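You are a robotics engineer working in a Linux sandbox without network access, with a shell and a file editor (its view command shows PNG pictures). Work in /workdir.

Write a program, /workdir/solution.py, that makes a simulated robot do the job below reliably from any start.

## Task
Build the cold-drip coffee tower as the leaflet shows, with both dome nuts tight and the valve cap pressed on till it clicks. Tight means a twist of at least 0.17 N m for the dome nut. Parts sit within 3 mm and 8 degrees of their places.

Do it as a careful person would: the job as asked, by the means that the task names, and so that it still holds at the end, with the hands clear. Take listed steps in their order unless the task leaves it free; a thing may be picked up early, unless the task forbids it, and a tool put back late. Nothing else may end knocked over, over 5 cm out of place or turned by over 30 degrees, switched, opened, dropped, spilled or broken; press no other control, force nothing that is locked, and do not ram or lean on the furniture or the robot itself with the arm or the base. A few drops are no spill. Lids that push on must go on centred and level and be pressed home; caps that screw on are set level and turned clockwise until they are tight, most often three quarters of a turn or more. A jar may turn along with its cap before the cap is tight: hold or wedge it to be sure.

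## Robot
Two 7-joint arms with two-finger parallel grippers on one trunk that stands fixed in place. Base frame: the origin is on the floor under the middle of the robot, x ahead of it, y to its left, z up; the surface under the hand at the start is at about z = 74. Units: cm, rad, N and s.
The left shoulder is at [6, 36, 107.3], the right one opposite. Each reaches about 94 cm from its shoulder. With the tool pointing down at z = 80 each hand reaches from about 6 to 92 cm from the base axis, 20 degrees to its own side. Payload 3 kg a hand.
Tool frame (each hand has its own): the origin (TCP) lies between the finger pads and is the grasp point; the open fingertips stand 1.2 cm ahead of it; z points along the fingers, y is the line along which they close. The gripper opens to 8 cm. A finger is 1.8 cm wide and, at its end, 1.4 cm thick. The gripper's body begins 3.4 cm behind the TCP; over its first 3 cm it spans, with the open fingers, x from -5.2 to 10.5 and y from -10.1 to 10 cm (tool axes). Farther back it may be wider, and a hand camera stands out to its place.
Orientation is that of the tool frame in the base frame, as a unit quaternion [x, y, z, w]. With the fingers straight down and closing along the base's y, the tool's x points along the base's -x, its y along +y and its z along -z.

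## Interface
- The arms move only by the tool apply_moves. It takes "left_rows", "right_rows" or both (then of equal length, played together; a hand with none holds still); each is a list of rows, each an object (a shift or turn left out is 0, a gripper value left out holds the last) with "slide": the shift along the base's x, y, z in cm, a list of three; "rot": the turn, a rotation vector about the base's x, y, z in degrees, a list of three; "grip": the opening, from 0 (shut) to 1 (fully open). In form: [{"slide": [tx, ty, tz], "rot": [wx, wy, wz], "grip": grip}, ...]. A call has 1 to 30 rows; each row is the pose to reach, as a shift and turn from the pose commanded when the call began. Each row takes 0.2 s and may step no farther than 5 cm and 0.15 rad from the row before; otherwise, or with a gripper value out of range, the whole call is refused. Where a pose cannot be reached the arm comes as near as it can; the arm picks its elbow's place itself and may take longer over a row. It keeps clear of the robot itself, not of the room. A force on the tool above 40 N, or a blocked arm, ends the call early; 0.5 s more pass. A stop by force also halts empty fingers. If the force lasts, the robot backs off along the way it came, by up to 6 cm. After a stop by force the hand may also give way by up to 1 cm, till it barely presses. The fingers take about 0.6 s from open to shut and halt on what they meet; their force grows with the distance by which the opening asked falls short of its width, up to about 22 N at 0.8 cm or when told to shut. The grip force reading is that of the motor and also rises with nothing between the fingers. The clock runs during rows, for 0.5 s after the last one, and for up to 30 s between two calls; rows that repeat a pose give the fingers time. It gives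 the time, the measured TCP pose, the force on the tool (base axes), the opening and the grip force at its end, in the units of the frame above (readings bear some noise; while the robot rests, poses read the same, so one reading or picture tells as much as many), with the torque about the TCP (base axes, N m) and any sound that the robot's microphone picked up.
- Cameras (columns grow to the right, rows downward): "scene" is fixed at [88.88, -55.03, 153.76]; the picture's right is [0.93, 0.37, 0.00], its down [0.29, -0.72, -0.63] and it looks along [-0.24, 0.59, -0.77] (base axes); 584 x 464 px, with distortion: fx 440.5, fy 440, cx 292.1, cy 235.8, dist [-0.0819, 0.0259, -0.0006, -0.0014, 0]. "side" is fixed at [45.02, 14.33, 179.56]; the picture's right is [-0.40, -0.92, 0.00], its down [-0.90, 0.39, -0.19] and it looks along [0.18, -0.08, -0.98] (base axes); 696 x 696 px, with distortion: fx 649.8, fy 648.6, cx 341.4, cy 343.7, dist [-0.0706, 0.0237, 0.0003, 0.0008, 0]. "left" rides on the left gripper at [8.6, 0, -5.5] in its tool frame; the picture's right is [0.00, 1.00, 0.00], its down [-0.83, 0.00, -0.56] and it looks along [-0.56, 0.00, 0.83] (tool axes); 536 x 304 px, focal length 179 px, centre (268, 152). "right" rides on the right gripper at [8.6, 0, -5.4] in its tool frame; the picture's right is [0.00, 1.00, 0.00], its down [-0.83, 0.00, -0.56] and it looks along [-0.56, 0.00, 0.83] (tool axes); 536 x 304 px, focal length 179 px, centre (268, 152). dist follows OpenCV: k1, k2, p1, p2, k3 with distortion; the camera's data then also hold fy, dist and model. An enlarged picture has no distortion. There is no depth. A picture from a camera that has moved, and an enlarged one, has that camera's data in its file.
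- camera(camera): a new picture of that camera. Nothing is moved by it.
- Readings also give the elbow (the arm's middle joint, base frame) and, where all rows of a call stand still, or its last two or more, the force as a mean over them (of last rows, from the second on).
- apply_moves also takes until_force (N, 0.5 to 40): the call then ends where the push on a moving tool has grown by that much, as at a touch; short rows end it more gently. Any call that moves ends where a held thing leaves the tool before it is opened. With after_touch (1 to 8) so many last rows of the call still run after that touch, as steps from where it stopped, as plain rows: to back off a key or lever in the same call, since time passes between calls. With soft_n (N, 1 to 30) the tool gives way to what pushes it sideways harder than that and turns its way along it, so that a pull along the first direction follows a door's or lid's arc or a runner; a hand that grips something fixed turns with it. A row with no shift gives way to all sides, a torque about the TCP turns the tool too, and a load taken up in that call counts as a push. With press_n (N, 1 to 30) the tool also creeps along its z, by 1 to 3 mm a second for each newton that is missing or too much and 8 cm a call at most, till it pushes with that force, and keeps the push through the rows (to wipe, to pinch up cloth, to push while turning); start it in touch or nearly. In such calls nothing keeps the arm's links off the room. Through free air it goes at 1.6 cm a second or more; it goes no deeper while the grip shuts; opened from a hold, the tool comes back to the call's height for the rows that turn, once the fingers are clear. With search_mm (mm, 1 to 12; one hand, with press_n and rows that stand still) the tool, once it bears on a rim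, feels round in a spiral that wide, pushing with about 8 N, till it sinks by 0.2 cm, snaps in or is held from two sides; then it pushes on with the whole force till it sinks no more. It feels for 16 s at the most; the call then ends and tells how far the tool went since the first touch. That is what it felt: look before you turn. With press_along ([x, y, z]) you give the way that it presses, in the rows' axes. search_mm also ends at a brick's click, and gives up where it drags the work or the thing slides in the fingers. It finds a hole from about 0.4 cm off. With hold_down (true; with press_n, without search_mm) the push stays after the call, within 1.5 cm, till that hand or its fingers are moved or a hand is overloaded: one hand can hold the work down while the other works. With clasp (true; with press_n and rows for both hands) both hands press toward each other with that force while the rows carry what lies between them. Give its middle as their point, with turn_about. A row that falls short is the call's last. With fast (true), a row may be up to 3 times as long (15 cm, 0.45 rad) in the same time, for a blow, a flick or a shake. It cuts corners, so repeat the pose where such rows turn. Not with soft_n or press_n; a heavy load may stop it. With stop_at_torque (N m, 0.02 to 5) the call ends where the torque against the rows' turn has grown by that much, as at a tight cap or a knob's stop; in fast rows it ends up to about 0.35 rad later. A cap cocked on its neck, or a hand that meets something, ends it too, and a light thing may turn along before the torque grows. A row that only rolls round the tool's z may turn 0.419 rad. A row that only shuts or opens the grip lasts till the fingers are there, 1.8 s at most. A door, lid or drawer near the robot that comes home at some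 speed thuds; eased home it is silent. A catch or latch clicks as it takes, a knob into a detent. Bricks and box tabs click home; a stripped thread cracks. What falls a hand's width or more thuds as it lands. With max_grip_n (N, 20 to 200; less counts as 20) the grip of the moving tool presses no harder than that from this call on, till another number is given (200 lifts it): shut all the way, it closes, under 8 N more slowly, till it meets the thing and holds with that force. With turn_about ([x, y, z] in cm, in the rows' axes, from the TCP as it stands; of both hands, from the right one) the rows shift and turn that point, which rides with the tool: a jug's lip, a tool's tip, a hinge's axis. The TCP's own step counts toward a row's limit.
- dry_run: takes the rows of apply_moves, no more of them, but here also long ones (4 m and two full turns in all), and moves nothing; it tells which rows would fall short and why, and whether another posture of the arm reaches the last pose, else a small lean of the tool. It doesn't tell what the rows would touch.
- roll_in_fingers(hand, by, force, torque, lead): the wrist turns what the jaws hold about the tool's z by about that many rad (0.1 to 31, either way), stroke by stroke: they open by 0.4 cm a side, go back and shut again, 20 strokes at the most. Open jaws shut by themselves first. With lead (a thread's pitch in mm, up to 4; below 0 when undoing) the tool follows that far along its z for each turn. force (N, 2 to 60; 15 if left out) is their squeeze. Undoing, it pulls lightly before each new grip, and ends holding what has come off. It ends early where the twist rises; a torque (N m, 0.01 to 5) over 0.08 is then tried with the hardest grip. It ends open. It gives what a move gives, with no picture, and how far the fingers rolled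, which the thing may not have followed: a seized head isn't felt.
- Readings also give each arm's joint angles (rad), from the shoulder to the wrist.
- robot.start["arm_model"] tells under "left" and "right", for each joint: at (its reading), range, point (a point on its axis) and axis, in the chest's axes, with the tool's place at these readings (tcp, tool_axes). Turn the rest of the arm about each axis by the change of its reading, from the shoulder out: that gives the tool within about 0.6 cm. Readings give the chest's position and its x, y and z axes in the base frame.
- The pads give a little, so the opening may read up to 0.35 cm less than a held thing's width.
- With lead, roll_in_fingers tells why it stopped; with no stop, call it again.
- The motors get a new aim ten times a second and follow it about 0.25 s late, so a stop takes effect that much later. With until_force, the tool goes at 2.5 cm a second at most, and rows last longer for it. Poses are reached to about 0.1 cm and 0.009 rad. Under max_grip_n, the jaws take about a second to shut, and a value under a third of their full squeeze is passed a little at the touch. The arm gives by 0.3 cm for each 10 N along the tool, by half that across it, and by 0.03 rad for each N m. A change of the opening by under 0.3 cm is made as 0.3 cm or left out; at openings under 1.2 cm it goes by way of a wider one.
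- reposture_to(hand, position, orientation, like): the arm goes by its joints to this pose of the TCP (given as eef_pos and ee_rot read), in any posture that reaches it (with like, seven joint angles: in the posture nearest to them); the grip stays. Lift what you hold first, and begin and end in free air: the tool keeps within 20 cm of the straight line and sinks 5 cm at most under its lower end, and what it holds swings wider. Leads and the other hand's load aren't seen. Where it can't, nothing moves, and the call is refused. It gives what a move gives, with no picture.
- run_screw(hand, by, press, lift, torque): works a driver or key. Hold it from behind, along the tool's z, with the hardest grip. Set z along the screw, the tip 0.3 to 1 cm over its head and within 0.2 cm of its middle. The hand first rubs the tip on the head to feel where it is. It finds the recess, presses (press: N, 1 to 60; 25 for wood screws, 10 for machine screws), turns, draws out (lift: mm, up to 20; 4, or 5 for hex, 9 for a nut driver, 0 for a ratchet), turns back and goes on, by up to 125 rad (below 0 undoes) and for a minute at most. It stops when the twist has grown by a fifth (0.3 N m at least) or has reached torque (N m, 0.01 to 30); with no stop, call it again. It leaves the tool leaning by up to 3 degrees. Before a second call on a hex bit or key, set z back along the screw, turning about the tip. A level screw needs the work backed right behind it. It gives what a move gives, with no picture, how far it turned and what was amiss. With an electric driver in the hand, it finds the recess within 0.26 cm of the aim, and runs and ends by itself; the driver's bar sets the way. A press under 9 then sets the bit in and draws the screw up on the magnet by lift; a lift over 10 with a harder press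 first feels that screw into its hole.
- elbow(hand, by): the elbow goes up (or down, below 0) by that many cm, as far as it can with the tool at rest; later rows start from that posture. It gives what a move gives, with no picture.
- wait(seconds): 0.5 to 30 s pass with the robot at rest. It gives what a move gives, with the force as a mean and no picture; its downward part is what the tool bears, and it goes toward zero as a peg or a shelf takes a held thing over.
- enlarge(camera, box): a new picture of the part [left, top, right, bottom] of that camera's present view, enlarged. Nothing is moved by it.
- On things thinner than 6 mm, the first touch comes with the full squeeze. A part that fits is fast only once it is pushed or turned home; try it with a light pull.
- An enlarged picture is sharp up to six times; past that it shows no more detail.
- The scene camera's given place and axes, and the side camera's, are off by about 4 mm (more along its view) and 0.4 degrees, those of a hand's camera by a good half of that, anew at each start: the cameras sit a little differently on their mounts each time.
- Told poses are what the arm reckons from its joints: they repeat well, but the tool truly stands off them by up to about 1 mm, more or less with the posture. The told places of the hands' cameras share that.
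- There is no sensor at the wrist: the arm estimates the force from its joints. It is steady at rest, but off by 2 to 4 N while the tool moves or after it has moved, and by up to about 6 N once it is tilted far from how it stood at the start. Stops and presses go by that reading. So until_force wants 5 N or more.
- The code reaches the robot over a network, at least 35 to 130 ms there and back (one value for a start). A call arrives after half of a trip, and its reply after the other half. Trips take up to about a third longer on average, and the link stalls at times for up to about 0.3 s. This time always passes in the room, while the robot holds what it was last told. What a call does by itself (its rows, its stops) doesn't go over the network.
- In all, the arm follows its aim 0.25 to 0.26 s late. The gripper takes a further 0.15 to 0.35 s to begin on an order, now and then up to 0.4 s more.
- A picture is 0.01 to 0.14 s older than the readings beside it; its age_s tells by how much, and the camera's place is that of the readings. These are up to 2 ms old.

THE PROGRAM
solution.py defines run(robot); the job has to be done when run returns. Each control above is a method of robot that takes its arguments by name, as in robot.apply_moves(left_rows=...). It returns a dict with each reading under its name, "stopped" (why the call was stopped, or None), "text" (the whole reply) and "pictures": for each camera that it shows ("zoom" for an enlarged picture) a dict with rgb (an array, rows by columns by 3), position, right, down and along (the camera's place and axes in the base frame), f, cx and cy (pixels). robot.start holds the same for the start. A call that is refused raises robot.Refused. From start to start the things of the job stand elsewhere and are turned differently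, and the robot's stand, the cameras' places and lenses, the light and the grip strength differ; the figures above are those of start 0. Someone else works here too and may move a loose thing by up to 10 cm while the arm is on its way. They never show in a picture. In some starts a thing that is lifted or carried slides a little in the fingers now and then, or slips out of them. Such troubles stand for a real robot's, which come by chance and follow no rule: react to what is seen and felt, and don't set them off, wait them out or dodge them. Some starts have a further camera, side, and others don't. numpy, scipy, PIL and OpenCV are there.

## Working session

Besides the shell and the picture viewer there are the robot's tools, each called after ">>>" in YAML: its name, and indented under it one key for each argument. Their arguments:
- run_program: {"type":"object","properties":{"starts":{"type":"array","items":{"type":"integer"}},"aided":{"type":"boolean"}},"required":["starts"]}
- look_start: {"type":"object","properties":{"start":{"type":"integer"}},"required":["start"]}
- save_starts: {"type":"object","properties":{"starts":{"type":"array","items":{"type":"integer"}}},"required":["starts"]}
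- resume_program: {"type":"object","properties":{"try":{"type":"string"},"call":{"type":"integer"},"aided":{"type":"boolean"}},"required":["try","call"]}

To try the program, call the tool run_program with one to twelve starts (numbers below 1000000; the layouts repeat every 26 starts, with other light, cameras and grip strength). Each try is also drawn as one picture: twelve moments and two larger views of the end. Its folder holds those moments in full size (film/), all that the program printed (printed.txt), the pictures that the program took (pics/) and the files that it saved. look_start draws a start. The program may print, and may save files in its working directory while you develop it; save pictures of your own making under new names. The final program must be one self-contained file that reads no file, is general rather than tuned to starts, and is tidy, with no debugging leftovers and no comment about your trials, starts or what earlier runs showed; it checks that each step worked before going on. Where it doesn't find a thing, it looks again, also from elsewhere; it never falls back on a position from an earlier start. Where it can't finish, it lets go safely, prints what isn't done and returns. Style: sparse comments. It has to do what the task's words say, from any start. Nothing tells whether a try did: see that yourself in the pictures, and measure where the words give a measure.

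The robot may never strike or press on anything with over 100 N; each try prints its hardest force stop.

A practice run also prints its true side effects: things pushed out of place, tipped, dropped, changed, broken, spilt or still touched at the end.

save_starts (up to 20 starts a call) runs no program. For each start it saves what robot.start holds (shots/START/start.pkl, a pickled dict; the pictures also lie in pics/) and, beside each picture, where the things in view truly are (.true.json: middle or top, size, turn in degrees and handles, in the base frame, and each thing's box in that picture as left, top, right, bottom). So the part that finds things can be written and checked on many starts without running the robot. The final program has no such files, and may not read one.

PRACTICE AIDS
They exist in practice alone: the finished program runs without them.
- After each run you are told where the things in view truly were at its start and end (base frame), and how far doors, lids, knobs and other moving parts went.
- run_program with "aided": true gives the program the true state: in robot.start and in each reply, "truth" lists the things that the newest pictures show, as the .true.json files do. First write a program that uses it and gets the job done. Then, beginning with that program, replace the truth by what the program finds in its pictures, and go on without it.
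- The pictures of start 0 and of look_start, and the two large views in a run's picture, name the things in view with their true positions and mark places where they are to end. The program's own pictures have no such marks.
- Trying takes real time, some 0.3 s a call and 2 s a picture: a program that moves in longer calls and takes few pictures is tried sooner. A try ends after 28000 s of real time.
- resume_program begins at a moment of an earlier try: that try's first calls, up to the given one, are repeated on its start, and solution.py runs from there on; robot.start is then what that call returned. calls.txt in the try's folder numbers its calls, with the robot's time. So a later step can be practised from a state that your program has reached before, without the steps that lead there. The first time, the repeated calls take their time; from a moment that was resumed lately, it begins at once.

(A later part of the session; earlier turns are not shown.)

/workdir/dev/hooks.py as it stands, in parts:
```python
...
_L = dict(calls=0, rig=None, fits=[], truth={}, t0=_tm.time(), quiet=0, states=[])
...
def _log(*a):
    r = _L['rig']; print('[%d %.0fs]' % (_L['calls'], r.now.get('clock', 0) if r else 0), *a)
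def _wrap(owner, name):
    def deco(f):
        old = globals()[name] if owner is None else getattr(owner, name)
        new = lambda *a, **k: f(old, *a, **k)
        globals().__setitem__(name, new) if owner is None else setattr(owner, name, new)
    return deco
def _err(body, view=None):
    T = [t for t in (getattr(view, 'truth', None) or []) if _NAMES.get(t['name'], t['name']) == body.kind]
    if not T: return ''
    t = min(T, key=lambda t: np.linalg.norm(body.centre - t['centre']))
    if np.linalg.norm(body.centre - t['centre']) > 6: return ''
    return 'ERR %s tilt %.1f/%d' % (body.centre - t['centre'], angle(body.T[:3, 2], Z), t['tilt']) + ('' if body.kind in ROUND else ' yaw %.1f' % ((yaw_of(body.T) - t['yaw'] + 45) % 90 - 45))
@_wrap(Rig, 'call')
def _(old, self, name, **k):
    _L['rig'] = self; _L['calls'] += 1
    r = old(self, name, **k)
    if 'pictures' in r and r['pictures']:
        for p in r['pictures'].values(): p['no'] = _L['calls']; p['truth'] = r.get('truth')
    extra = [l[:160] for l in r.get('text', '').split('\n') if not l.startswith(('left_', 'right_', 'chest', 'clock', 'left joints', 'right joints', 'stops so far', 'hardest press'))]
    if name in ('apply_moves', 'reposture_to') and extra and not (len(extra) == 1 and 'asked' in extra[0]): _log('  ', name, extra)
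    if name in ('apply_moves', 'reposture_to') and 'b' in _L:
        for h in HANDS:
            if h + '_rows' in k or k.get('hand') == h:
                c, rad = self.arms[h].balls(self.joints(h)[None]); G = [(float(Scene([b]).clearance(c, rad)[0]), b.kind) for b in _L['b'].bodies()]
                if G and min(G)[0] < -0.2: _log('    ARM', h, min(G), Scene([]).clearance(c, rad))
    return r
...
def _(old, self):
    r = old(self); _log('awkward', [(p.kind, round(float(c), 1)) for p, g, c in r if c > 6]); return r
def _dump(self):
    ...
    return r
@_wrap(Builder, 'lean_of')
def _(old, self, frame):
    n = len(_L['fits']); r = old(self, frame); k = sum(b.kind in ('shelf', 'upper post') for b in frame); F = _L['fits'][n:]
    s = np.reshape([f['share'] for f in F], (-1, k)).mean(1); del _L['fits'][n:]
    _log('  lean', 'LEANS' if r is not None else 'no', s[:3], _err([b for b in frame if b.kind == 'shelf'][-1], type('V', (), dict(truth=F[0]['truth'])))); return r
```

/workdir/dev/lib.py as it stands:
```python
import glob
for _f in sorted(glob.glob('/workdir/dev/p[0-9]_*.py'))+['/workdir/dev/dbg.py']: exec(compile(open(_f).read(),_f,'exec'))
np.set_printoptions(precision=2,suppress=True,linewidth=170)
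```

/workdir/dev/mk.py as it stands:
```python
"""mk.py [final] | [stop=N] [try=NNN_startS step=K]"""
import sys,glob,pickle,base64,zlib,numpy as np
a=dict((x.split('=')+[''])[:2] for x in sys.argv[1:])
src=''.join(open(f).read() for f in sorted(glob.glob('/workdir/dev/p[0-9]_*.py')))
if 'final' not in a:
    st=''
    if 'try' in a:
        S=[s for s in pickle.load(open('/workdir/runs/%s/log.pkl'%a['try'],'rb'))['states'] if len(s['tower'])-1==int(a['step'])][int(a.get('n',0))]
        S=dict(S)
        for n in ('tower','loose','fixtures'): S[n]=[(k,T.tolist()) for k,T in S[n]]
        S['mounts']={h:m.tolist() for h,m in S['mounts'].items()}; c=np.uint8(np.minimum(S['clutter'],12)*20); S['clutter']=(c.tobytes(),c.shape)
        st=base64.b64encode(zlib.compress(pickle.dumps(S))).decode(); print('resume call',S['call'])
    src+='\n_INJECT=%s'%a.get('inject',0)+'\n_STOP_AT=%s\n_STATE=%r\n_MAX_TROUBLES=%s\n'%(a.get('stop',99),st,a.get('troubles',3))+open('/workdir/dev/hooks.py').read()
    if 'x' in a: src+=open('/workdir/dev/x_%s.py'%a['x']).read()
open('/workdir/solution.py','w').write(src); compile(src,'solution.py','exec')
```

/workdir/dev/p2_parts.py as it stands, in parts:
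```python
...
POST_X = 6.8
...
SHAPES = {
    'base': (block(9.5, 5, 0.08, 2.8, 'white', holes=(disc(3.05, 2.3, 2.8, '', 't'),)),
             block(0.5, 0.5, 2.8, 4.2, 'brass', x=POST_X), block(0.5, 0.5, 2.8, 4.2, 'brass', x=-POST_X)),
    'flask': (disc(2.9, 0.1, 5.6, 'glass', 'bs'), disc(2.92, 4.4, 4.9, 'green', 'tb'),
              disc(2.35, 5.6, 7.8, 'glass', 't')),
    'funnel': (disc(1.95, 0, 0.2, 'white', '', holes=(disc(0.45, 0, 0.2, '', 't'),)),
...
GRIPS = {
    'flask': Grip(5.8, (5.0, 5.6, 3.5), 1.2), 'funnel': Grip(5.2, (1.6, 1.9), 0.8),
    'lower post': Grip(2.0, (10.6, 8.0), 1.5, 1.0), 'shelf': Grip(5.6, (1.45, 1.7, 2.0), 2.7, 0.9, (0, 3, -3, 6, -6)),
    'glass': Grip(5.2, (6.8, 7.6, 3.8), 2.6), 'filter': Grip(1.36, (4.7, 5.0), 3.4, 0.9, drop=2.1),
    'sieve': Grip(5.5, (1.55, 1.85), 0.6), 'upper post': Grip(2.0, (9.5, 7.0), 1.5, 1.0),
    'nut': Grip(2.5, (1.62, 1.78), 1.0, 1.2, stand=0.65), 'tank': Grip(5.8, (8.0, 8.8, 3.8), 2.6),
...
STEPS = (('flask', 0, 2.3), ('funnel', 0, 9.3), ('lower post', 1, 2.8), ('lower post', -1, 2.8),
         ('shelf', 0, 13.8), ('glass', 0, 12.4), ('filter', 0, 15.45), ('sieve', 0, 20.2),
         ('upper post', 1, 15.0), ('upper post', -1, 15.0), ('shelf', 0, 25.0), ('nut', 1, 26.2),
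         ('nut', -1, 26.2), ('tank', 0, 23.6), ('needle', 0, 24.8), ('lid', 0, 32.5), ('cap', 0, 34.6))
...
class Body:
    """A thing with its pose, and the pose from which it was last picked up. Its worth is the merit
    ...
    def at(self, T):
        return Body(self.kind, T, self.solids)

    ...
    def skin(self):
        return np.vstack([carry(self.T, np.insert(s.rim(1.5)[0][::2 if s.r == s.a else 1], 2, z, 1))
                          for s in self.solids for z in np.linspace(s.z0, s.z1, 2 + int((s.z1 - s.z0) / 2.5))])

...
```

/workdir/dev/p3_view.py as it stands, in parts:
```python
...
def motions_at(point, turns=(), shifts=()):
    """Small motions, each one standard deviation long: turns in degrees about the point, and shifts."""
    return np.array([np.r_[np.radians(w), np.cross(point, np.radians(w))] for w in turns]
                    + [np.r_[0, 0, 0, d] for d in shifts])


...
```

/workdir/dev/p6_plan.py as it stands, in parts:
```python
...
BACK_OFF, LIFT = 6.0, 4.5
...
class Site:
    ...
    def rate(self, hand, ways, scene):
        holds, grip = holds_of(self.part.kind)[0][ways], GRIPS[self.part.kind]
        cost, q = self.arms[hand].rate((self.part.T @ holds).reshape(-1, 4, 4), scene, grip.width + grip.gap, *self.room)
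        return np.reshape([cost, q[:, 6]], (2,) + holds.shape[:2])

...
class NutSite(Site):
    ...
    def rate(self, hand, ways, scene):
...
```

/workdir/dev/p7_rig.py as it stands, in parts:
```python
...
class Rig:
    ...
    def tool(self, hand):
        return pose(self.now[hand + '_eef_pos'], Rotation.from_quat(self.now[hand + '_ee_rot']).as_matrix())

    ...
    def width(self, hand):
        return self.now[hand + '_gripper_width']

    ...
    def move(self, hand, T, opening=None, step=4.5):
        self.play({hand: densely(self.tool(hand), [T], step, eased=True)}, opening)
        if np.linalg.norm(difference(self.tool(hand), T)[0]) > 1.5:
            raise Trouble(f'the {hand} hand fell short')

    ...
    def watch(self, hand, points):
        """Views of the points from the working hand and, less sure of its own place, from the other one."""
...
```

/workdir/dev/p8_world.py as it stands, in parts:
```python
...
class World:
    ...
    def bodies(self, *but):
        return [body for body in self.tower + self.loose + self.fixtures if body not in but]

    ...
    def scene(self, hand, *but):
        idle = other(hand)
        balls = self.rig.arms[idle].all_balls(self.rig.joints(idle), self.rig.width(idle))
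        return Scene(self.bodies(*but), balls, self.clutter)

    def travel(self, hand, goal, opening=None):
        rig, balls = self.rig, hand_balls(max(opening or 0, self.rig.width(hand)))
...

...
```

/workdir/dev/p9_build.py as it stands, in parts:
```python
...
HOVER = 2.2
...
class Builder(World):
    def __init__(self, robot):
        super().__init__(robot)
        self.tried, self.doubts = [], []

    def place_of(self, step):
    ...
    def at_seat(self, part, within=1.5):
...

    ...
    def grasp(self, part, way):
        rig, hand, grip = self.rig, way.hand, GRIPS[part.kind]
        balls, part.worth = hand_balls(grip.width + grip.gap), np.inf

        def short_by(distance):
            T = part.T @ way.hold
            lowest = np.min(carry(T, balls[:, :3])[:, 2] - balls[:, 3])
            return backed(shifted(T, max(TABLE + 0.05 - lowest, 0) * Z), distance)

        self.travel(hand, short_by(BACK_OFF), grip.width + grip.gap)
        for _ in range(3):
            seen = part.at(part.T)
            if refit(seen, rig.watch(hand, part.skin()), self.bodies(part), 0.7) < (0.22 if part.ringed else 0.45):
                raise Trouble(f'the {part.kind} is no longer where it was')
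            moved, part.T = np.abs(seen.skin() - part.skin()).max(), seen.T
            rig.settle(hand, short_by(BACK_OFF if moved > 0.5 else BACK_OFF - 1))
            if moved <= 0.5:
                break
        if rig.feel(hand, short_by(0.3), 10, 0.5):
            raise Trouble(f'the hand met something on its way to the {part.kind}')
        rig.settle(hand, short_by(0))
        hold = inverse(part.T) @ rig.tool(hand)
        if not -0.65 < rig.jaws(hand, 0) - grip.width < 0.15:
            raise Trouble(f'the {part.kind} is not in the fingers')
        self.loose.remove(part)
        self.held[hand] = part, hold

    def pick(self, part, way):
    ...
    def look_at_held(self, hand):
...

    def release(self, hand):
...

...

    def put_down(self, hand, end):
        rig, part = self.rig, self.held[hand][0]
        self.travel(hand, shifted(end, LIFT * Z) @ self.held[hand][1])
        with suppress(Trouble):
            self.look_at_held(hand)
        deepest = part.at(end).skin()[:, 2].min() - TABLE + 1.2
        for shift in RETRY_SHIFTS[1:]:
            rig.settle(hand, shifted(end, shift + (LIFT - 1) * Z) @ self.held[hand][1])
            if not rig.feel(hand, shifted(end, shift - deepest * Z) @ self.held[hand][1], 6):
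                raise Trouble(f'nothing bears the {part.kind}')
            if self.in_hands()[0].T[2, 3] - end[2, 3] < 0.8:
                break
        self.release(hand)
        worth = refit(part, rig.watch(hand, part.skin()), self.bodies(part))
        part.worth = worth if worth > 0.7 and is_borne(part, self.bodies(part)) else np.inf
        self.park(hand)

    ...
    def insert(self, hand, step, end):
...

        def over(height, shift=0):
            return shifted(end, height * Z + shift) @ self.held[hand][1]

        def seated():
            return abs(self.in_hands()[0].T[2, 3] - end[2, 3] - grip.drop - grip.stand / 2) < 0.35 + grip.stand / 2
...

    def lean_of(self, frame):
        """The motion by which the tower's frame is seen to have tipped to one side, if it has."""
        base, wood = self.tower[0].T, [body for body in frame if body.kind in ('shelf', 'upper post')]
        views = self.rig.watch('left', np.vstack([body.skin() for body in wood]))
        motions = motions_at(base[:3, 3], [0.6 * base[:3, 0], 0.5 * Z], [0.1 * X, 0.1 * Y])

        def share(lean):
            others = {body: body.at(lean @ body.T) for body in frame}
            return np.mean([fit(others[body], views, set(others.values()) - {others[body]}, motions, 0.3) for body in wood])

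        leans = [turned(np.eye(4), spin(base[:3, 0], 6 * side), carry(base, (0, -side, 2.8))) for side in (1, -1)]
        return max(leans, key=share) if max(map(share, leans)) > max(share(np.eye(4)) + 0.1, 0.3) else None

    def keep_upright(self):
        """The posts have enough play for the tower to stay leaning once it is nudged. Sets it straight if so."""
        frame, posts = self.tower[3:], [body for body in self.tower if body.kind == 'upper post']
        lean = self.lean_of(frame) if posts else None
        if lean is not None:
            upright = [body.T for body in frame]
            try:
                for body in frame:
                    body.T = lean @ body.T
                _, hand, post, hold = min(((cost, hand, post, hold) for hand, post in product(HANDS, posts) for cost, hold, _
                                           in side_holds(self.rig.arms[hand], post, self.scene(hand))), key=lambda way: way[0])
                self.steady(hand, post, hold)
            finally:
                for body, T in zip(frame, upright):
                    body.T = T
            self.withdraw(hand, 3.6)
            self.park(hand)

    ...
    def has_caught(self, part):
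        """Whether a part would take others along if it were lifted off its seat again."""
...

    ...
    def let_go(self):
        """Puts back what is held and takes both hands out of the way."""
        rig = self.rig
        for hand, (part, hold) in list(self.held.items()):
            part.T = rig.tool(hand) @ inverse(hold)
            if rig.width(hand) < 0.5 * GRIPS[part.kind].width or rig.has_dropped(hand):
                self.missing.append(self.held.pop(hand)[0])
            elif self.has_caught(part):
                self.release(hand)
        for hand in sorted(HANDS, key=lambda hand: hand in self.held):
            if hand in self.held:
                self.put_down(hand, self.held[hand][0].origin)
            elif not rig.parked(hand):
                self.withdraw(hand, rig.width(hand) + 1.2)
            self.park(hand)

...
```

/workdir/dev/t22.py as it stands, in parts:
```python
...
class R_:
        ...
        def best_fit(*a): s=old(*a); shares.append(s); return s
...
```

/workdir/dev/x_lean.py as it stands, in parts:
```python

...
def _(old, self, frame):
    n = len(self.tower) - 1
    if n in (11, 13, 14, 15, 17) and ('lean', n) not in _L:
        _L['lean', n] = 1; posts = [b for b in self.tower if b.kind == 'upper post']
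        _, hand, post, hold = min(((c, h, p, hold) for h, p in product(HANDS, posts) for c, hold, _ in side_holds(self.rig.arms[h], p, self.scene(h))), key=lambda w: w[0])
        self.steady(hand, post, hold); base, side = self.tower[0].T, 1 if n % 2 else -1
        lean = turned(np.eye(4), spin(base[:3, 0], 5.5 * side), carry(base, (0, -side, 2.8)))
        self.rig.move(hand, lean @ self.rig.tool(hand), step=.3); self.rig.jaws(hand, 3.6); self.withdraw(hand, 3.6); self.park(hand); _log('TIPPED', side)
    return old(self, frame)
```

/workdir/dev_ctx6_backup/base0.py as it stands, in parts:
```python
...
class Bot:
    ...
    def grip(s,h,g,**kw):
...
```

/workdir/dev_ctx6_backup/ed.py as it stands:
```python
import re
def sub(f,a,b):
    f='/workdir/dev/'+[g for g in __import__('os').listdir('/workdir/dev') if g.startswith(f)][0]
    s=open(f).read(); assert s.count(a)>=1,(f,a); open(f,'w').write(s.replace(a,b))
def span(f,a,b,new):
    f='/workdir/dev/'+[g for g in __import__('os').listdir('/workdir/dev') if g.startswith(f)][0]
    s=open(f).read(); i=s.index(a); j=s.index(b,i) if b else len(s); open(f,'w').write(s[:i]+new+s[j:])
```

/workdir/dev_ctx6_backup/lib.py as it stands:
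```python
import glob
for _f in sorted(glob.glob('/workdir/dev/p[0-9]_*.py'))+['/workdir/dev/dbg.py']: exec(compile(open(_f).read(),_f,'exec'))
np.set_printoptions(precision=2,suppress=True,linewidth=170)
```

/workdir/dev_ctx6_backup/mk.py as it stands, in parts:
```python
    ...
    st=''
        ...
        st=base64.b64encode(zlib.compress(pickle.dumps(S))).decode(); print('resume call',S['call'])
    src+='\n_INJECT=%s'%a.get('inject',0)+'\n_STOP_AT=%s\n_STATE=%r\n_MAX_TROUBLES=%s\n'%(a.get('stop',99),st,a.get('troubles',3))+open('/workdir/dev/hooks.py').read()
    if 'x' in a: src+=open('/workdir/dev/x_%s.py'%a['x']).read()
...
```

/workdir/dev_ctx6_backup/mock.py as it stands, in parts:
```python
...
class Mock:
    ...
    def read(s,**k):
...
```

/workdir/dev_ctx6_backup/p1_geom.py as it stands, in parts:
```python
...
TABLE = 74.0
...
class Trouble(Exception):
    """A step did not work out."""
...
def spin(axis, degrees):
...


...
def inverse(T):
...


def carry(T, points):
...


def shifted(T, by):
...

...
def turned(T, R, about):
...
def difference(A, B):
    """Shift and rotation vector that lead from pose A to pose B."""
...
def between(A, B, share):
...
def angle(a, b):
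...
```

```bash
cd /workdir; cat > /tmp/e1.py <<'EOF'
exec(open('/workdir/dev/ed.py').read())
span('p9', "    def lean_of(self, frame):", "    def keep_upright", '''    def lean(self):
        """The motion by which the tower's frame is seen to have tipped to one side, if it has."""
        base, wood = self.tower[0].T, ('shelf', 'lower post', 'upper post')
        solids = tuple(replace(s, x=side * POST_X, z0=s.z0 + z, z1=s.z1 + z, holes=())
                       for kind, side, z in STEPS[:len(self.tower) - 1] if kind in wood for s in SHAPES[kind][:1])
        frame, pivot = Body('frame', base, solids), carry(base, 2.8 * Z)
        guesses = [turned(base, spin(base[:3, 0], lean), pivot) for lean in (3, -3, 6, -6)]
        motions = motions_at(pivot, [2 * base[:3, 0], 0.5 * Z], [0.05 * X, 0.05 * Y, 0.03 * Z])
        others = [body for body in self.bodies() if body.kind not in wood]
        share = best_fit(frame, guesses, self.rig.watch('left', frame.skin()), others, motions, 0.3)
        return frame.T @ inverse(base) if share > 0.35 and angle(frame.T[:3, 2], Z) > 1.3 else None

''')
sub('p9', "lean = self.lean_of(frame) if posts else None", "lean = self.lean() if posts else None")
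sub('p9', "self.tried, self.doubts = [], []\n", "self.tried, self.doubts, self.grasped = [], [], None\n")
sub('p9', "        self.held[hand] = part, hold\n", "        self.held[hand], self.grasped = (part, hold), hold\n")
span('p9', "    def put_down(self, hand, end):", "        deepest = ", '''    def workable(self, hand, T, rise):
        """Whether the hand can still bring a part to that pose after the part has swung in the fingers."""
        rig, hold = self.rig, self.held[hand][1]
        if np.degrees(np.linalg.norm(difference(hold, self.grasped)[1])) < 6:
            return True
        cost, _ = rig.arms[hand].rate((T @ hold)[None], self.scene(hand), rig.width(hand), rise, 0, -0.2, False)
        return np.isfinite(cost[0])

    def landing(self, hand, end):
        """The pose nearest to the wanted one in which the held part can be put down."""
        part, hold = self.held[hand]
        poses = [shifted(T, max(TABLE - part.at(T).skin()[:, 2].min(), 0) * Z)
                 for T in end @ between(hold, self.grasped, np.linspace(0, 1, 5)) @ inverse(hold)]
        return next((T for T in poses if self.workable(hand, T, LIFT)), poses[-1])

    def put_down(self, hand, wanted):
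        rig, part = self.rig, self.held[hand][0]
        self.travel(hand, shifted(self.landing(hand, wanted), LIFT * Z) @ self.held[hand][1])
        with suppress(Trouble):
            self.look_at_held(hand)
        end = self.landing(hand, wanted)
''')
sub('p9', '''        def over(height, shift=0):
            return''', '''        def over(height, shift=0):
            if not self.workable(hand, shifted(end, grip.drop * Z), grip.depth + HOVER - grip.drop):
                raise Trouble(f'the {part.kind} has swung too far in the fingers')
            return''')
sub('p9', '''            elif self.has_caught(part):
                self.release(hand)
''', '''            elif self.has_caught(part):
                self.release(hand)
            elif self.at_seat(part, GRIPS[part.kind].depth + 1):
                rise = STEPS[len(self.tower) - 1][2] + TABLE + GRIPS[part.kind].depth + HOVER - part.T[2, 3]
                rig.move(hand, shifted(rig.tool(hand), rise * Z), step=1.2)
''')
s=open('/workdir/dev/hooks.py').read()
i=s.index("@_wrap(Builder, 'lean_of')")
s=s[:i]+'''@_wrap(Builder, 'lean')
def _(old, self):
    n = len(_L['fits']); r = old(self); F = _L['fits'][n:]
    _log('  lean', 'LEANS' if r is not None else 'no', _L['shares'], _err([b for b in self.tower if b.kind == 'shelf'][-1], type('V', (), dict(truth=F[0]['truth'])))); del _L['fits'][n:]; return r
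'''
open('/workdir/dev/hooks.py','w').write(s)
s=open('/workdir/dev/x_lean.py').read().replace("'lean_of'","'lean'").replace("old, self, frame","old, self").replace("old(self, frame)","old(self)").replace("(11, 13, 14, 15, 17)","(15, 16, 17)").replace("5.5 * side","6.5 * side")
open('/workdir/dev/x_lean.py','w').write(s)
EOF
python3 /tmp/e1.py; cat dev/x_lean.py; ls runs | tail -15; grep -n "lean_of" -r dev/*.py | head; python3 dev/mk.py x=lean try=025_start54 step=15
```

```text
@_wrap(Builder, 'lean')
def _(old, self):
    n = len(self.tower) - 1
    if n in (15, 16, 17) and ('lean', n) not in _L:
        _L['lean', n] = 1; posts = [b for b in self.tower if b.kind == 'upper post']
        _, hand, post, hold = min(((c, h, p, hold) for h, p in product(HANDS, posts) for c, hold, _ in side_holds(self.rig.arms[h], p, self.scene(h))), key=lambda w: w[0])
        self.steady(hand, post, hold); base, side = self.tower[0].T, 1 if n % 2 else -1
        lean = turned(np.eye(4), spin(base[:3, 0], 6.5 * side), carry(base, (0, -side, 2.8)))
        self.rig.move(hand, lean @ self.rig.tool(hand), step=.3); self.rig.jaws(hand, 3.6); self.withdraw(hand, 3.6); self.park(hand); _log('TIPPED', side)
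    return old(self)
024_start60
024_start63
024_start66
024_start68
024_start71
025_start54
025_start56
025_start57
025_start59
025_start61
025_start62
025_start65
025_start67
025_start70
026_start54
resume call 757
```

```bash
cd /workdir; cat dev/all.sh; sed -n 1,80p dev/t8.py
```

```text
export OMP_NUM_THREADS=1 OPENBLAS_NUM_THREADS=1; (python3 dev/$1.py 0 1 2 3 4 5 6 7 8 9 > v/o1.txt 2>&1 &  python3 dev/$1.py 10 11 12 13 14 15 16 17 18 19 > v/o2.txt 2>&1; wait); cat v/o1.txt v/o2.txt | head -c 12000
exec(open('/workdir/dev/mock.py').read())
for s in [int(a) for a in sys.argv[1:] if a.isdigit()]:
    ROUTES.clear(); D=load_data(s); K=world_of(s); cf='/workdir/v/clutter%d.npy'%s
    if not os.path.exists(cf): np.save(cf,clutter_map(views_of(s)[0],K))
    C=np.load(cf); M=Mock(D); B=M.b=Builder(M); t=time.time()
    def find(views,B=B,K=K):
        B.tower=[K[0]]; B.loose=[b for b in K if b.kind in GRIPS]; B.fixtures=[b for b in K[1:] if b.kind not in GRIPS]; B.missing=[]
    B.find=find; B.recheck=lambda v:0; _cm=clutter_map; clutter_map=lambda *a:C
    try: B.build()
    except Stop as e: M.notes.append(str(e))
    except Exception: M.notes.append(traceback.format_exc()[-400:])
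    clutter_map=_cm
    print(s,'tower',len(B.tower)-1,'sim %.0f real %.0f'%(M.clock,time.time()-t),' | '.join(n for n in M.notes if n!='R')[-900:],flush=True)
```

```bash
cd /workdir; cat dev/mock.py | head -60; export OMP_NUM_THREADS=1 OPENBLAS_NUM_THREADS=1; (python3 dev/t8.py 0 1 > /tmp/a.txt 2>&1 & python3 dev/t8.py 2 3 > /tmp/b.txt 2>&1; wait); cat /tmp/a.txt /tmp/b.txt | head -c 3000
```

```text
"""kinematic mock: whole executive without vision"""
exec(open('/workdir/dev/lib.py').read())
import traceback
VERB='-v' in sys.argv
class Mock:
    class Refused(Exception): pass
    def __init__(s,D):
        s.start=dict(D['start']); s.A={h:Arm(s.start,h) for h in HANDS}; s.q={h:np.array(s.start[h+'_joint angles']) for h in HANDS}; s.w={h:8. for h in HANDS}; s.clock=0; s.b=None; s.notes=[]; s.turned=0; s.shut=dict(left=0,right=0)
        s.start.update(s.read())
    def T(s,h): return s.A[h].chain(s.q[h][None])[0][0]
    def read(s,**k):
        r=dict(stopped=None,clock=s.clock,text='')
        for h in HANDS:
            T=s.T(h); r.update({h+'_eef_pos':T[:3,3].tolist(),h+'_ee_rot':Rotation.from_matrix(T[:3,:3]).as_quat().tolist(),h+'_joint angles':s.q[h].tolist(),h+'_gripper_width':s.w[h],h+'_finger_force':20*s.shut[h],h+'_torque':[0,0,(.3 if h==s.turner else -.3) if s.turned>2100 and s.w[s.turner]<3 else 0] if s.turned else [0,0,0]})
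        r.update(k); return r
    def camera(s,camera):
        T=s.T(camera); R=T[:3,:3]
        return dict(pictures={camera:dict(rgb=np.zeros((304,536,3)),position=carry(T,CAMERA_AT),right=R@Y,down=R@np.cross(CAMERA_AXIS,Y),along=R@CAMERA_AXIS,f=179.3,cx=268.,cy=152.)})
    def enlarge(s,camera,box): return dict(pictures=dict(zoom=dict(s.camera(camera)['pictures'][camera],rgb=np.zeros((4,4,3)))))
    def wait(s,seconds): s.clock+=seconds; return s.read()
    def reposture_to(s,hand,position,orientation,like): s.q[hand]=np.array(like); s.clock+=3; s.notes.append('R'); return s.read()
    def apply_moves(s,left_rows=None,right_rows=None,**o):
        for h,rows in(('left',left_rows),('right',right_rows)):
            if not rows: continue
            assert len(rows)<=30
            T0=last=s.T(h)
            for i,r in enumerate(rows):
                T=pose(T0[:3,3]+r.get('slide',0),Rotation.from_rotvec(r.get('rot',[0,0,0]),degrees=True).as_matrix()@T0[:3,:3]); d,w=difference(last,T); last=T
                assert np.linalg.norm(d)<=5 and np.linalg.norm(w)<=.15,(d,w)
                s.q[h]=s.A[h].follow(T[None],s.q[h][None],4)[0]
                if 'grip' in r:
                    s.w[h]=r['grip']*8; s.shut[h]=r['grip']==0
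                    if r['grip']==0: s.w[h]=s.expect(h)
                if 'stop_at_torque' in o:
                    s.turned+=np.degrees(np.linalg.norm(w)); s.turner=h
                    if s.turned>2340: return s.read(stopped='asked')
            e=np.linalg.norm(difference(s.T(h),T)[0])
            if e>.2: s.notes.append('short %.1f'%e)
            s.clock+=(.2*len(rows)+.6)/(2 if left_rows and right_rows else 1)
        return s.read(heard='snap')
    def expect(s,h):
        p=s.T(h)[:3,3]
        if s.turned and h==s.turner and p[2]>100: return 2.45
        b=min(s.b.loose+s.b.tower,key=lambda b:b.distance(p)); return GRIPS[b.kind].width-.05
fit=lambda *a,**k:.6
refit=lambda *a,**k:.9
Rig.panorama=lambda self,hand:View(self.enlarge(hand,[0,0,1,1]))
Rig.look=lambda self,hand,p:View(self.enlarge(hand,[0,0,1,1]))
calibrate=lambda b,v,o:(np.eye(4),.6)
_feel=Rig.feel
def feel(self,hand,T,force,step=.3):
    k=sys._getframe(1).f_code.co_name
    return k=='insert' and force==8 and (_feel(self,hand,shifted(T,(self.robot.b.held[hand][0].kind!='filter')*.8*Z),force,step) or True) or _feel(self,hand,shifted(T,{'insert':0 if self.robot.b.held[hand][0].kind=='filter' else 0,'put_down':T[2,3]*0+sys._getframe(1).f_locals.get('deepest',0)}[k]*Z) if k in('insert','put_down') else T,force,step) or k=='put_down'
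Rig.feel=feel
def th(self,hand,views): self.held[hand][0].T=self.in_hands()[0].T
World.track_held=th
_pick=Builder.pick
def pick(self,part,way):
    self.rig.robot.turned=0
    if VERB or way.cost>7 or np.linalg.norm(way.end[:2,3]-self.tower[0].T[:2,3])>8 or part.kind=='nut': self.rig.robot.notes.append('%s %s%s'%(part.kind,describe(way,part),' STAGE' if np.linalg.norm(way.end[:2,3]-self.tower[0].T[:2,3])>8 else ''))
0 tower 17 sim 1059 real 28 nut r c6.2 lean 20/20 | t35 | t110 | nut l c3.2 lean 0/0 | t170 | t25
1 tower 17 sim 1058 real 27 glass l c7.6 lean 33/75 | nut r c6.6 lean 20/20 | t60 | t80 | nut r c6.7 lean 0/0 | t95 | t170
2 tower 17 sim 1056 real 29 nut r c3.7 lean 0/0 | t80 | t170 | nut r c4.8 lean 0/0 | t170 | t70
3 tower 17 sim 1108 real 28 cap r c4.1 lean 10/10 STAGE | nut r c4.4 lean 10/9 | t115 | t50 | nut r c7.4 lean 10/9 | t170 | t80
```

```bash
cd /workdir; python3 dev/mk.py x=lean troubles=10
```

```text
(no output)
```

>>> run_program:
  starts: [52,79,81,84,86,89,64,92,94]
  aided: true

```text
start 52: the program ran to its end; ended at 1576 s after 1058 calls; force stops 0; side effects: none; picture: runs/027_start52/film.png
truly, at the start (base frame, cm): tower base middle [70.5, -0.6, 76.1], turned 21.0 degrees; lower post middle [77.8, -12.9, 81.8], turned -91.0 degrees; upper post middle [77.6, -22.1, 81.1], turned -91.0 degrees; tower shelf middle [57.0, -25.2, 76.0], turned -97.0 degrees; lower post middle [77.7, -17.5, 81.8], turned -91.0 degrees; upper post middle [77.5, -26.7, 81.1], turned -91.0 degrees; tower shelf middle [65.9, -26.3, 76.0], turned -97.0 degrees; coffee flask middle [47.3, 14.9, 77.9], turned 23.0 degrees; flask funnel middle [57.4, 24.4, 74.8], turned 174.0 degrees; brew glass middle [89.7, 31.2, 78.2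], turned 161.0 degrees; water tank middle [60.9, 38.9, 78.8], turned 109.0 degrees; filter disc middle [53.1, -8.9, 76.2], turned -58.0 degrees; drip sieve middle [69.2, 12.7, 74.7], turned 142.0 degrees; valve needle middle [77.4, -31.4, 79.8], turned -91.0 degrees; tank lid middle [76.4, 40.6, 74.8], turned 73.0 degrees; dome nut middle [45.7, 6.3, 74.9], turned -2.0 degrees
truly, at the end (base frame, cm): tower base middle [70.5, -0.6, 76.1], turned 21.0 degrees; lower post middle [76.8, 1.9, 83.6], turned 21.0 degrees; upper post middle [64.1, -3.0, 95.1], turned -69.0 degrees; tower shelf middle [70.5, -0.6, 88.4], turned -159.0 degrees; lower post middle [64.1, -3.0, 83.6], turned -159.0 degrees; upper post middle [76.8, 1.9, 95.1], turned -159.0 degrees; tower shelf middle [70.4, -0.5, 99.6], turned -159.0 degrees; coffee flask middle [70.5, -0.6, 80.2], turned 29.0 degrees; flask funnel middle [70.5, -0.6, 84.1], turned 150.0 degrees; brew glass middle [70.5, -0.6, 90.6], turned 153.0 degrees; water tank middle [70.4, -0.5, 102.4], turned 70.0 degrees; filter disc middle [70.5, -0.7, 91.7], turned -37.0 degrees; drip sieve middle [70.6, -0.7, 94.9], turned 132.0 degrees; valve needle middle [70.4, -0.4, 104.2], turned -70.0 degrees; tank lid middle [70.4, -0.5, 107.3], turned 27.0 degrees; dome nut middle [76.8, 1.9, 101.1], turned -14.0 degrees
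                                                                                                                                                                                                                                                                                                                                                                                                                                                                                                                                                                                                                                                                                                                                                                                                                                                                                                                                                                                                                                                                                                                                                                                                                                                                                                                                                                                                                                                                                                                                                                                                                                                                                                                                                                                                                                                                                                                                                                                                                                                                                                                                                                                                                                                                                                                                                                                                                                                                                                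                                                               
[1058 1576s] END tower 17 real 2145

start 79: the program ran to its end; ended at 1649 s after 1118 calls; force stops 0; side effects: none; picture: runs/027_start79/film.png
truly, at the start (base frame, cm): tower base middle [77.3, -3.5, 76.1], turned -85.0 degrees; lower post middle [85.2, -18.8, 81.8], turned -89.0 degrees; upper post middle [85.3, -28.0, 81.1], turned -89.0 degrees; tower shelf middle [60.6, -16.0, 74.6], turned 17.0 degrees; lower post middle [85.3, -23.4, 81.8], turned -89.0 degrees; upper post middle [85.4, -32.6, 81.1], turned -89.0 degrees; tower shelf middle [71.9, -32.9, 75.9], turned -79.0 degrees; coffee flask middle [58.6, 6.8, 77.9], turned -35.0 degrees; flask funnel middle [50.3, -0.5, 74.8], turned -178.0 degrees; brew glass middle [86.2, 16.9, 76.9], turned -114.0 degrees; water tank middle [68.6, 26.6, 78.8], turned -165.0 degrees; filter disc middle [62.2, -2.2, 76.2], turned -121.0 degrees; drip sieve middle [68.6, 11.9, 74.7], turned -96.0 degrees; valve needle middle [85.5, -37.3, 79.8], turned -89.0 degrees; tank lid middle [58.8, 24.7, 74.8], turned 55.0 degrees; dome nut middle [55.4, -6.1, 74.9], turned 92.0 degrees
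truly, at the end (base frame, cm): tower base middle [77.3, -3.5, 76.1], turned -85.0 degrees; lower post middle [77.9, -10.3, 83.6], turned -85.0 degrees; upper post middle [77.8, -10.3, 95.1], turned -85.0 degrees; tower shelf middle [77.3, -3.5, 99.6], turned 95.0 degrees; lower post middle [76.7, 3.2, 83.6], turned -175.0 degrees; upper post middle [76.7, 3.2, 95.1], turned -86.0 degrees; tower shelf middle [77.3, -3.5, 88.4], turned 95.0 degrees; coffee flask middle [77.4, -3.5, 80.2], turned -50.0 degrees; flask funnel middle [77.4, -3.5, 84.1], turned 171.0 degrees; brew glass middle [77.3, -3.5, 90.6], turned -65.0 degrees; water tank middle [77.2, -3.5, 102.4], turned 169.0 degrees; filter disc middle [77.4, -3.5, 91.7], turned -133.0 degrees; drip sieve middle [77.4, -3.5, 94.9], turned -106.0 degrees; valve needle middle [77.2, -3.5, 104.2], turned -59.0 degrees; tank lid middle [77.3, -3.5, 107.3], turned 27.0 degrees; dome nut middle [76.7, 3.2, 101.1], turned 85.0 degrees
                                                                                                                                                                                                                                                                                                                                                                                                                                                                                                                                                                                                                                                                                                                                                                                                                                                                                                                                                                                                                                                                                                                                                                                                                                                                                                                                                                                                                                                      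                                                                                                                                                                                                                                                                                                                                                                                                                                                                                                                                                                                                                                                                                                                                                                                                                                                                                                                                                                                                                                                                                                         
[1118 1649s] END tower 17 real 2149

start 81: the program ran to its end; ended at 1723 s after 1179 calls; force stops 0; side effects: none; picture: runs/027_start81/film.png
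truly, at the start (base frame, cm): tower base middle [56.8, -3.0, 76.1], turned -90.0 degrees; lower post middle [74.7, -24.6, 81.8], turned -92.0 degrees; upper post middle [74.4, -33.8, 81.1], turned -92.0 degrees; tower shelf middle [52.7, -31.7, 76.0], turned -77.0 degrees; lower post middle [74.6, -29.2, 81.8], turned -92.0 degrees; upper post middle [74.2, -38.4, 81.1], turned -92.0 degrees; tower shelf middle [61.5, -29.6, 76.0], turned -77.0 degrees; coffee flask middle [54.8, 13.9, 77.9], turned -160.0 degrees; flask funnel middle [45.6, 18.0, 74.8], turned -51.0 degrees; brew glass middle [69.3, -5.7, 78.2], turned -16.0 degrees; water tank middle [77.7, -6.5, 78.8], turned 19.0 degrees; filter disc middle [43.9, -21.8, 76.2], turned 171.0 degrees; drip sieve middle [55.7, 28.2, 74.7], turned -50.0 degrees; valve needle middle [74.0, -43.1, 79.8], turned -92.0 degrees; tank lid middle [44.3, -5.7, 74.8], turned -129.0 degrees; dome nut middle [53.0, -15.9, 74.9], turned 48.0 degrees
truly, at the end (base frame, cm): tower base middle [56.8, -3.0, 76.1], turned -90.0 degrees; lower post middle [56.7, -9.8, 83.6], turned -90.0 degrees; upper post middle [56.7, -9.7, 95.1], turned -90.0 degrees; tower shelf middle [56.8, -3.0, 88.4], turned -91.0 degrees; lower post middle [56.8, 3.8, 83.6], turned 0.0 degrees; upper post middle [56.8, 3.8, 95.1], turned 0.0 degrees; tower shelf middle [56.7, -3.0, 99.6], turned -90.0 degrees; coffee flask middle [56.8, -2.9, 80.2], turned -175.0 degrees; flask funnel middle [56.7, -2.9, 84.1], turned -66.0 degrees; brew glass middle [56.8, -3.0, 90.6], turned -46.0 degrees; water tank middle [56.7, -3.0, 102.4], turned 91.0 degrees; filter disc middle [56.8, -3.0, 91.7], turned -158.0 degrees; drip sieve middle [56.9, -3.0,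 94.9], turned -95.0 degrees; valve needle middle [56.7, -3.0, 104.2], turned -53.0 degrees; tank lid middle [56.7, -3.0, 107.3], turned -130.0 degrees; dome nut middle [56.8, 3.8, 101.1], turned 41.0 degrees
                                                                                                                                                                                                                                                                                                                                                                                                                                                                                                                                                                                                                                                                                                                                                                                                                                                                                                                                                                                                                                                                                                                                                                                                                                                                                                                                                                                                                                                                                                                                                                                                                                                                                                                                                                                                                                                                                                                                                                                                                                                                                                                                                                                                                                                                               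                                                                                                                                                                                                                                                                                
[1179 1723s] END tower 17 real 2161

start 84: the program ran to its end; ended at 1680 s after 1104 calls; force stops 0; side effects: none; picture: runs/027_start84/film.png
truly, at the start (base frame, cm): tower base middle [73.4, -2.7, 76.1], turned 57.0 degrees; lower post middle [76.2, -18.1, 81.8], turned -86.0 degrees; upper post middle [76.8, -27.3, 81.1], turned -86.0 degrees; tower shelf middle [56.4, -30.5, 76.0], turned -94.0 degrees; lower post middle [76.5, -22.7, 81.8], turned -86.0 degrees; upper post middle [77.1, -31.9, 81.1], turned -86.0 degrees; tower shelf middle [65.4, -31.0, 76.0], turned -94.0 degrees; coffee flask middle [58.5, 29.0, 77.9], turned 66.0 degrees; flask funnel middle [49.1, 26.5, 74.8], turned 165.0 degrees; brew glass middle [70.3, 33.9, 78.2], turned -127.0 degrees; water tank middle [88.1, 17.5, 76.9], turned -93.0 degrees; filter disc middle [58.2, -13.6, 76.2], turned 145.0 degrees; drip sieve middle [66.1, 13.5, 74.7], turned -8.0 degrees; valve needle middle [77.5, -36.6, 79.8], turned -86.0 degrees; tank lid middle [56.2, 17.5, 74.8], turned -90.0 degrees; dome nut middle [47.0, -1.4, 74.9], turned -84.0 degrees
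truly, at the end (base frame, cm): tower base middle [73.4, -2.7, 76.1], turned 57.0 degrees; lower post middle [69.7, -8.4, 83.6], turned -33.0 degrees; upper post middle [69.7, -8.3, 95.1], turned -33.0 degrees; tower shelf middle [73.4, -2.6, 99.6], turned -123.0 degrees; lower post middle [77.0, 3.1, 83.6], turned -123.0 degrees; upper post middle [77.0, 3.1, 95.1], turned -122.0 degrees; tower shelf middle [73.4, -2.6, 88.4], turned -123.0 degrees; coffee flask middle [73.3, -2.7, 80.2], turned 34.0 degrees; flask funnel middle [73.3, -2.7, 84.1], turned 132.0 degrees; brew glass middle [73.4, -2.6, 90.6], turned -160.0 degrees; water tank middle [73.4, -2.7, 102.4], turned -100.0 degrees; filter disc middle [73.5, -2.6, 91.7], turned 146.0 degrees; drip sieve middle [73.5, -2.7, 94.9], turned -26.0 degrees; valve needle middle [73.3, -2.7, 104.2], turned -47.0 degrees; tank lid middle [73.3, -2.7, 107.3], turned -117.0 degrees; dome nut middle [77.0, 3.1, 101.1], turned -151.0 degrees
                                                                                                                                                                                                                                                                                                                                                                                                                                                                                                                                                                                                                                                                                                                                                                                                                                                                                                                                                                                                                                                                                                                                                                                                                                                                                                                                                                                                                                                 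                                                                                                                                                                                                                                                                                                                                                                                                                                                                                                                                                                                                                                                                                                                                                                                                                                                                                                                                                                                                                                                                                                              
[1104 1680s] END tower 17 real 2275

start 86: the program ran to its end; ended at 1790 s after 1175 calls; force stops 0; side effects: none; picture: runs/027_start86/film.png
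truly, at the start (base frame, cm): tower base middle [75.2, -10.1, 76.1], turned -11.0 degrees; lower post middle [82.5, -24.7, 81.8], turned -86.0 degrees; upper post middle [83.1, -33.9, 81.1], turned -86.0 degrees; tower shelf middle [54.0, -39.2, 74.6], turned 89.0 degrees; lower post middle [82.8, -29.3, 81.8], turned -86.0 degrees; upper post middle [83.4, -38.5, 81.1], turned -86.0 degrees; tower shelf middle [71.3, -28.8, 76.0], turned -88.0 degrees; coffee flask middle [62.6, 12.9, 77.9], turned 86.0 degrees; flask funnel middle [66.2, 4.9, 74.8], turned 166.0 degrees; brew glass middle [92.9, 27.7, 78.2], turned 1.0 degrees; water tank middle [78.5, 4.2, 78.8], turned -95.0 degrees; filter disc middle [57.3, -0.3, 76.2], turned -12.0 degrees; drip sieve middle [69.2, 24.7, 74.7], turned -155.0 degrees; valve needle middle [83.7, -43.2, 79.8], turned -86.0 degrees; tank lid middle [53.3, 11.8, 74.8], turned 120.0 degrees; dome nut middle [67.8, -40.1, 74.9], turned 178.0 degrees
truly, at the end (base frame, cm): tower base middle [75.2, -10.1, 76.1], turned -11.0 degrees; lower post middle [81.8, -11.4, 83.6], turned -103.0 degrees; upper post middle [81.8, -11.4, 95.1], turned -108.0 degrees; tower shelf middle [75.2, -10.1, 99.6], turned 169.0 degrees; lower post middle [68.5, -8.8, 83.6], turned -11.0 degrees; upper post middle [68.5, -8.9, 95.1], turned -11.0 degrees; tower shelf middle [75.2, -10.1, 88.4], turned -11.0 degrees; coffee flask middle [75.1, -10.1, 80.2], turned 60.0 degrees; flask funnel middle [75.1, -10.1, 84.1], turned 154.0 degrees; brew glass middle [75.2, -10.1, 90.6], turned -12.0 degrees; water tank middle [75.1, -10.1, 102.4], turned -91.0 degrees; filter disc middle [75.1, -10.1, 91.7], turned -35.0 degrees; drip sieve middle [75.2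, -10.0, 94.9], turned 162.0 degrees; valve needle middle [75.1, -10.1, 104.2], turned -57.0 degrees; tank lid middle [75.1, -10.1, 107.3], turned 86.0 degrees; dome nut middle [68.5, -8.9, 101.1], turned -174.0 degrees
                                                                                                                                                                                                                                                                                                                                                                                                                                                                                                                                                                                                                                                                                                                                                                                                                                                                                                                                                                                                                                                                                                                                                                                                                                                                                                                                                                                                                                                                                                                                                                                                                                                                                                                                                                                                                                                                                                                                                                                                                                                                                                                                                                                                                                                                    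                                                                                                                                                                                                                                                                                           
[1175 1789s] END tower 17 real 2431

start 89: the program ran to its end; ended at 1665 s after 1123 calls; force stops 0; side effects: none; picture: runs/027_start89/film.png
truly, at the start (base frame, cm): tower base middle [64.5, 6.2, 76.1], turned 45.0 degrees; lower post middle [75.4, -9.0, 81.8], turned -97.0 degrees; upper post middle [74.2, -18.1, 81.1], turned -97.0 degrees; tower shelf middle [52.9, -16.0, 76.0], turned -81.0 degrees; lower post middle [74.8, -13.6, 81.8], turned -97.0 degrees; upper post middle [73.7, -22.7, 81.1], turned -97.0 degrees; tower shelf middle [39.5, -32.0, 74.6], turned -119.0 degrees; coffee flask middle [59.8, 38.3, 77.9], turned 164.0 degrees; flask funnel middle [51.1, 38.1, 74.8], turned 6.0 degrees; brew glass middle [40.1, 38.6, 78.2], turned 176.0 degrees; water tank middle [77.2, 24.6, 78.8], turned 90.0 degrees; filter disc middle [42.0, 27.5, 76.2], turned -102.0 degrees; drip sieve middle [79.3, 40.4, 74.7], turned 50.0 degrees; valve needle middle [73.1, -27.4, 79.8], turned -97.0 degrees; tank lid middle [57.0, 29.0, 74.8], turned -93.0 degrees; dome nut middle [60.9, -25.5, 74.9], turned 111.0 degrees
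truly, at the end (base frame, cm): tower base middle [64.5, 6.2, 76.1], turned 45.0 degrees; lower post middle [69.3, 11.0, 83.6], turned -135.0 degrees; upper post middle [59.7, 1.4, 95.1], turned -135.0 degrees; tower shelf middle [64.5, 6.2, 88.4], turned -135.0 degrees; lower post middle [59.7, 1.4, 83.6], turned -45.0 degrees; upper post middle [69.2, 11.1, 95.1], turned -135.0 degrees; tower shelf middle [64.5, 6.2, 99.6], turned -135.0 degrees; coffee flask middle [64.5, 6.2, 80.2], turned 135.0 degrees; flask funnel middle [64.5, 6.1, 84.1], turned -23.0 degrees; brew glass middle [64.5, 6.3, 90.6], turned 116.0 degrees; water tank middle [64.4, 6.2, 102.4], turned 93.0 degrees; filter disc middle [64.5, 6.4, 91.7], turned -136.0 degrees; drip sieve middle [64.6, 6.3, 94.9], turned 24.0 degrees; valve needle middle [64.4, 6.2, 104.2], turned -66.0 degrees; tank lid middle [64.4, 6.2, 107.3], turned -119.0 degrees; dome nut middle [69.2, 11.1, 101.1], turned 110.0 degrees
                                                                                                                                                                                                                                                                                                                                                                                                                                                                                                                                                                                                                                                                                                                                                                                                                                                                                                                                                                                                                                                                                                                                                                                                                                                                                                                                                                                                                                                             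                                                                                                                                                                                                                                                                                                                                                                                                                                                                                                                                                                                                                                                                                                                                                                                                                                                                                                                                                                                                                                                                                                  
[1123 1664s] END tower 17 real 2263

start 64: the program ran to its end; ended at 1836 s after 1185 calls; force stops 0; side effects: none; picture: runs/027_start64/film.png
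truly, at the start (base frame, cm): tower base middle [68.3, 1.7, 76.1], turned -93.0 degrees; lower post middle [76.0, -12.8, 81.8], turned -84.0 degrees; upper post middle [77.0, -21.9, 81.1], turned -84.0 degrees; tower shelf middle [52.4, -32.6, 74.6], turned -34.0 degrees; lower post middle [76.5, -17.3, 81.8], turned -84.0 degrees; upper post middle [77.5, -26.5, 81.1], turned -84.0 degrees; tower shelf middle [66.3, -22.6, 76.0], turned -81.0 degrees; coffee flask middle [61.6, 36.7, 77.9], turned 4.0 degrees; flask funnel middle [51.0, 30.0, 74.8], turned 133.0 degrees; brew glass middle [86.8, 36.0, 78.2], turned -42.0 degrees; water tank middle [88.8, 21.2, 76.8], turned 89.0 degrees; filter disc middle [58.4, 21.6, 76.2], turned 97.0 degrees; drip sieve middle [81.8, 4.1, 74.7], turned 0.0 degrees; valve needle middle [78.0, -31.2, 79.8], turned -84.0 degrees; tank lid middle [66.0, 20.5, 74.8], turned 11.0 degrees; dome nut middle [59.3, 1.6, 74.9], turned 86.0 degrees
truly, at the end (base frame, cm): tower base middle [68.3, 1.7, 76.1], turned -93.0 degrees; lower post middle [67.9, -5.0, 83.7], turned -93.0 degrees; upper post middle [67.9, -5.0, 95.1], turned -93.0 degrees; tower shelf middle [68.2, 1.7, 99.6], turned 87.0 degrees; lower post middle [68.6, 8.5, 83.6], turned -3.0 degrees; upper post middle [68.6, 8.5, 95.1], turned -3.0 degrees; tower shelf middle [68.2, 1.7, 88.4], turned -93.0 degrees; coffee flask middle [68.4, 1.7, 80.2], turned -28.0 degrees; flask funnel middle [68.4, 1.6, 84.1], turned 99.0 degrees; brew glass middle [68.2, 1.8, 90.6], turned -60.0 degrees; water tank middle [68.3, 1.7, 102.4], turned 56.0 degrees; filter disc middle [68.2, 1.7, 91.7], turned 76.0 degrees; drip sieve middle [68.3, 1.7, 94.9], turned -17.0 degrees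; valve needle middle [68.3, 1.7, 104.2], turned -57.0 degrees; tank lid middle [68.3, 1.7, 107.3], turned 4.0 degrees; dome nut middle [67.9, -5.0, 101.1], turned 14.0 degrees
                                                                                                                                                                                                                                                                                                                                                                                                                                                                                                                                                                                                                                                                                                                                                                                                                                                                                                                                                                                                                                                                                                                                                                                                                                                                                                                                                                                                                                                                                                                                                                                                                                                                                                                                                                                                                                                                                                                                                                                                                                                                                                                                                                                                                                                                                                               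                                                                                                                                                                                                                                                
[1185 1836s] END tower 17 real 2286

start 92: the program ran to its end; ended at 1562 s after 1014 calls; force stops 0; side effects: none; picture: runs/027_start92/film.png
truly, at the start (base frame, cm): tower base middle [69.4, -4.9, 76.1], turned -89.0 degrees; lower post middle [78.6, -18.9, 81.8], turned -87.0 degrees; upper post middle [79.0, -28.1, 81.1], turned -87.0 degrees; tower shelf middle [50.6, -41.7, 74.6], turned 112.0 degrees; lower post middle [78.8, -23.5, 81.8], turned -87.0 degrees; upper post middle [79.3, -32.6, 81.1], turned -87.0 degrees; tower shelf middle [62.9, -38.1, 75.9], turned -85.0 degrees; coffee flask middle [65.4, 20.0, 77.9], turned 12.0 degrees; flask funnel middle [52.7, 27.2, 74.8], turned -164.0 degrees; brew glass middle [81.3, 3.7, 78.2], turned -5.0 degrees; water tank middle [48.6, 16.5, 78.8], turned 136.0 degrees; filter disc middle [59.7, 11.3, 76.2], turned 153.0 degrees; drip sieve middle [57.5, 3.7, 74.7], turned 4.0 degrees; valve needle middle [79.5, -37.3, 79.8], turned -87.0 degrees; tank lid middle [57.8, -14.3, 74.8], turned -125.0 degrees; dome nut middle [49.7, -8.0, 74.9], turned -91.0 degrees
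truly, at the end (base frame, cm): tower base middle [69.4, -4.9, 76.1], turned -89.0 degrees; lower post middle [69.5, -11.6, 83.6], turned -89.0 degrees; upper post middle [69.5, -11.6, 95.1], turned -89.0 degrees; tower shelf middle [69.4, -4.9, 99.6], turned 91.0 degrees; lower post middle [69.3, 1.9, 83.6], turned 1.0 degrees; upper post middle [69.3, 1.9, 95.1], turned 0.0 degrees; tower shelf middle [69.4, -4.8, 88.4], turned -89.0 degrees; coffee flask middle [69.4, -5.0, 80.2], turned -2.0 degrees; flask funnel middle [69.4, -5.0, 84.1], turned -178.0 degrees; brew glass middle [69.5, -4.8, 90.6], turned 11.0 degrees; water tank middle [69.4, -4.9, 102.4], turned 106.0 degrees; filter disc middle [69.6, -4.9, 91.7], turned 154.0 degrees; drip sieve middle [69.5, -4.9, 94.9], turned 7.0 degrees; valve needle middle [69.4, -4.8, 104.2], turned -63.0 degrees; tank lid middle [69.4, -4.9, 107.3], turned -120.0 degrees; dome nut middle [69.5, -11.6, 101.1], turned -132.0 degrees
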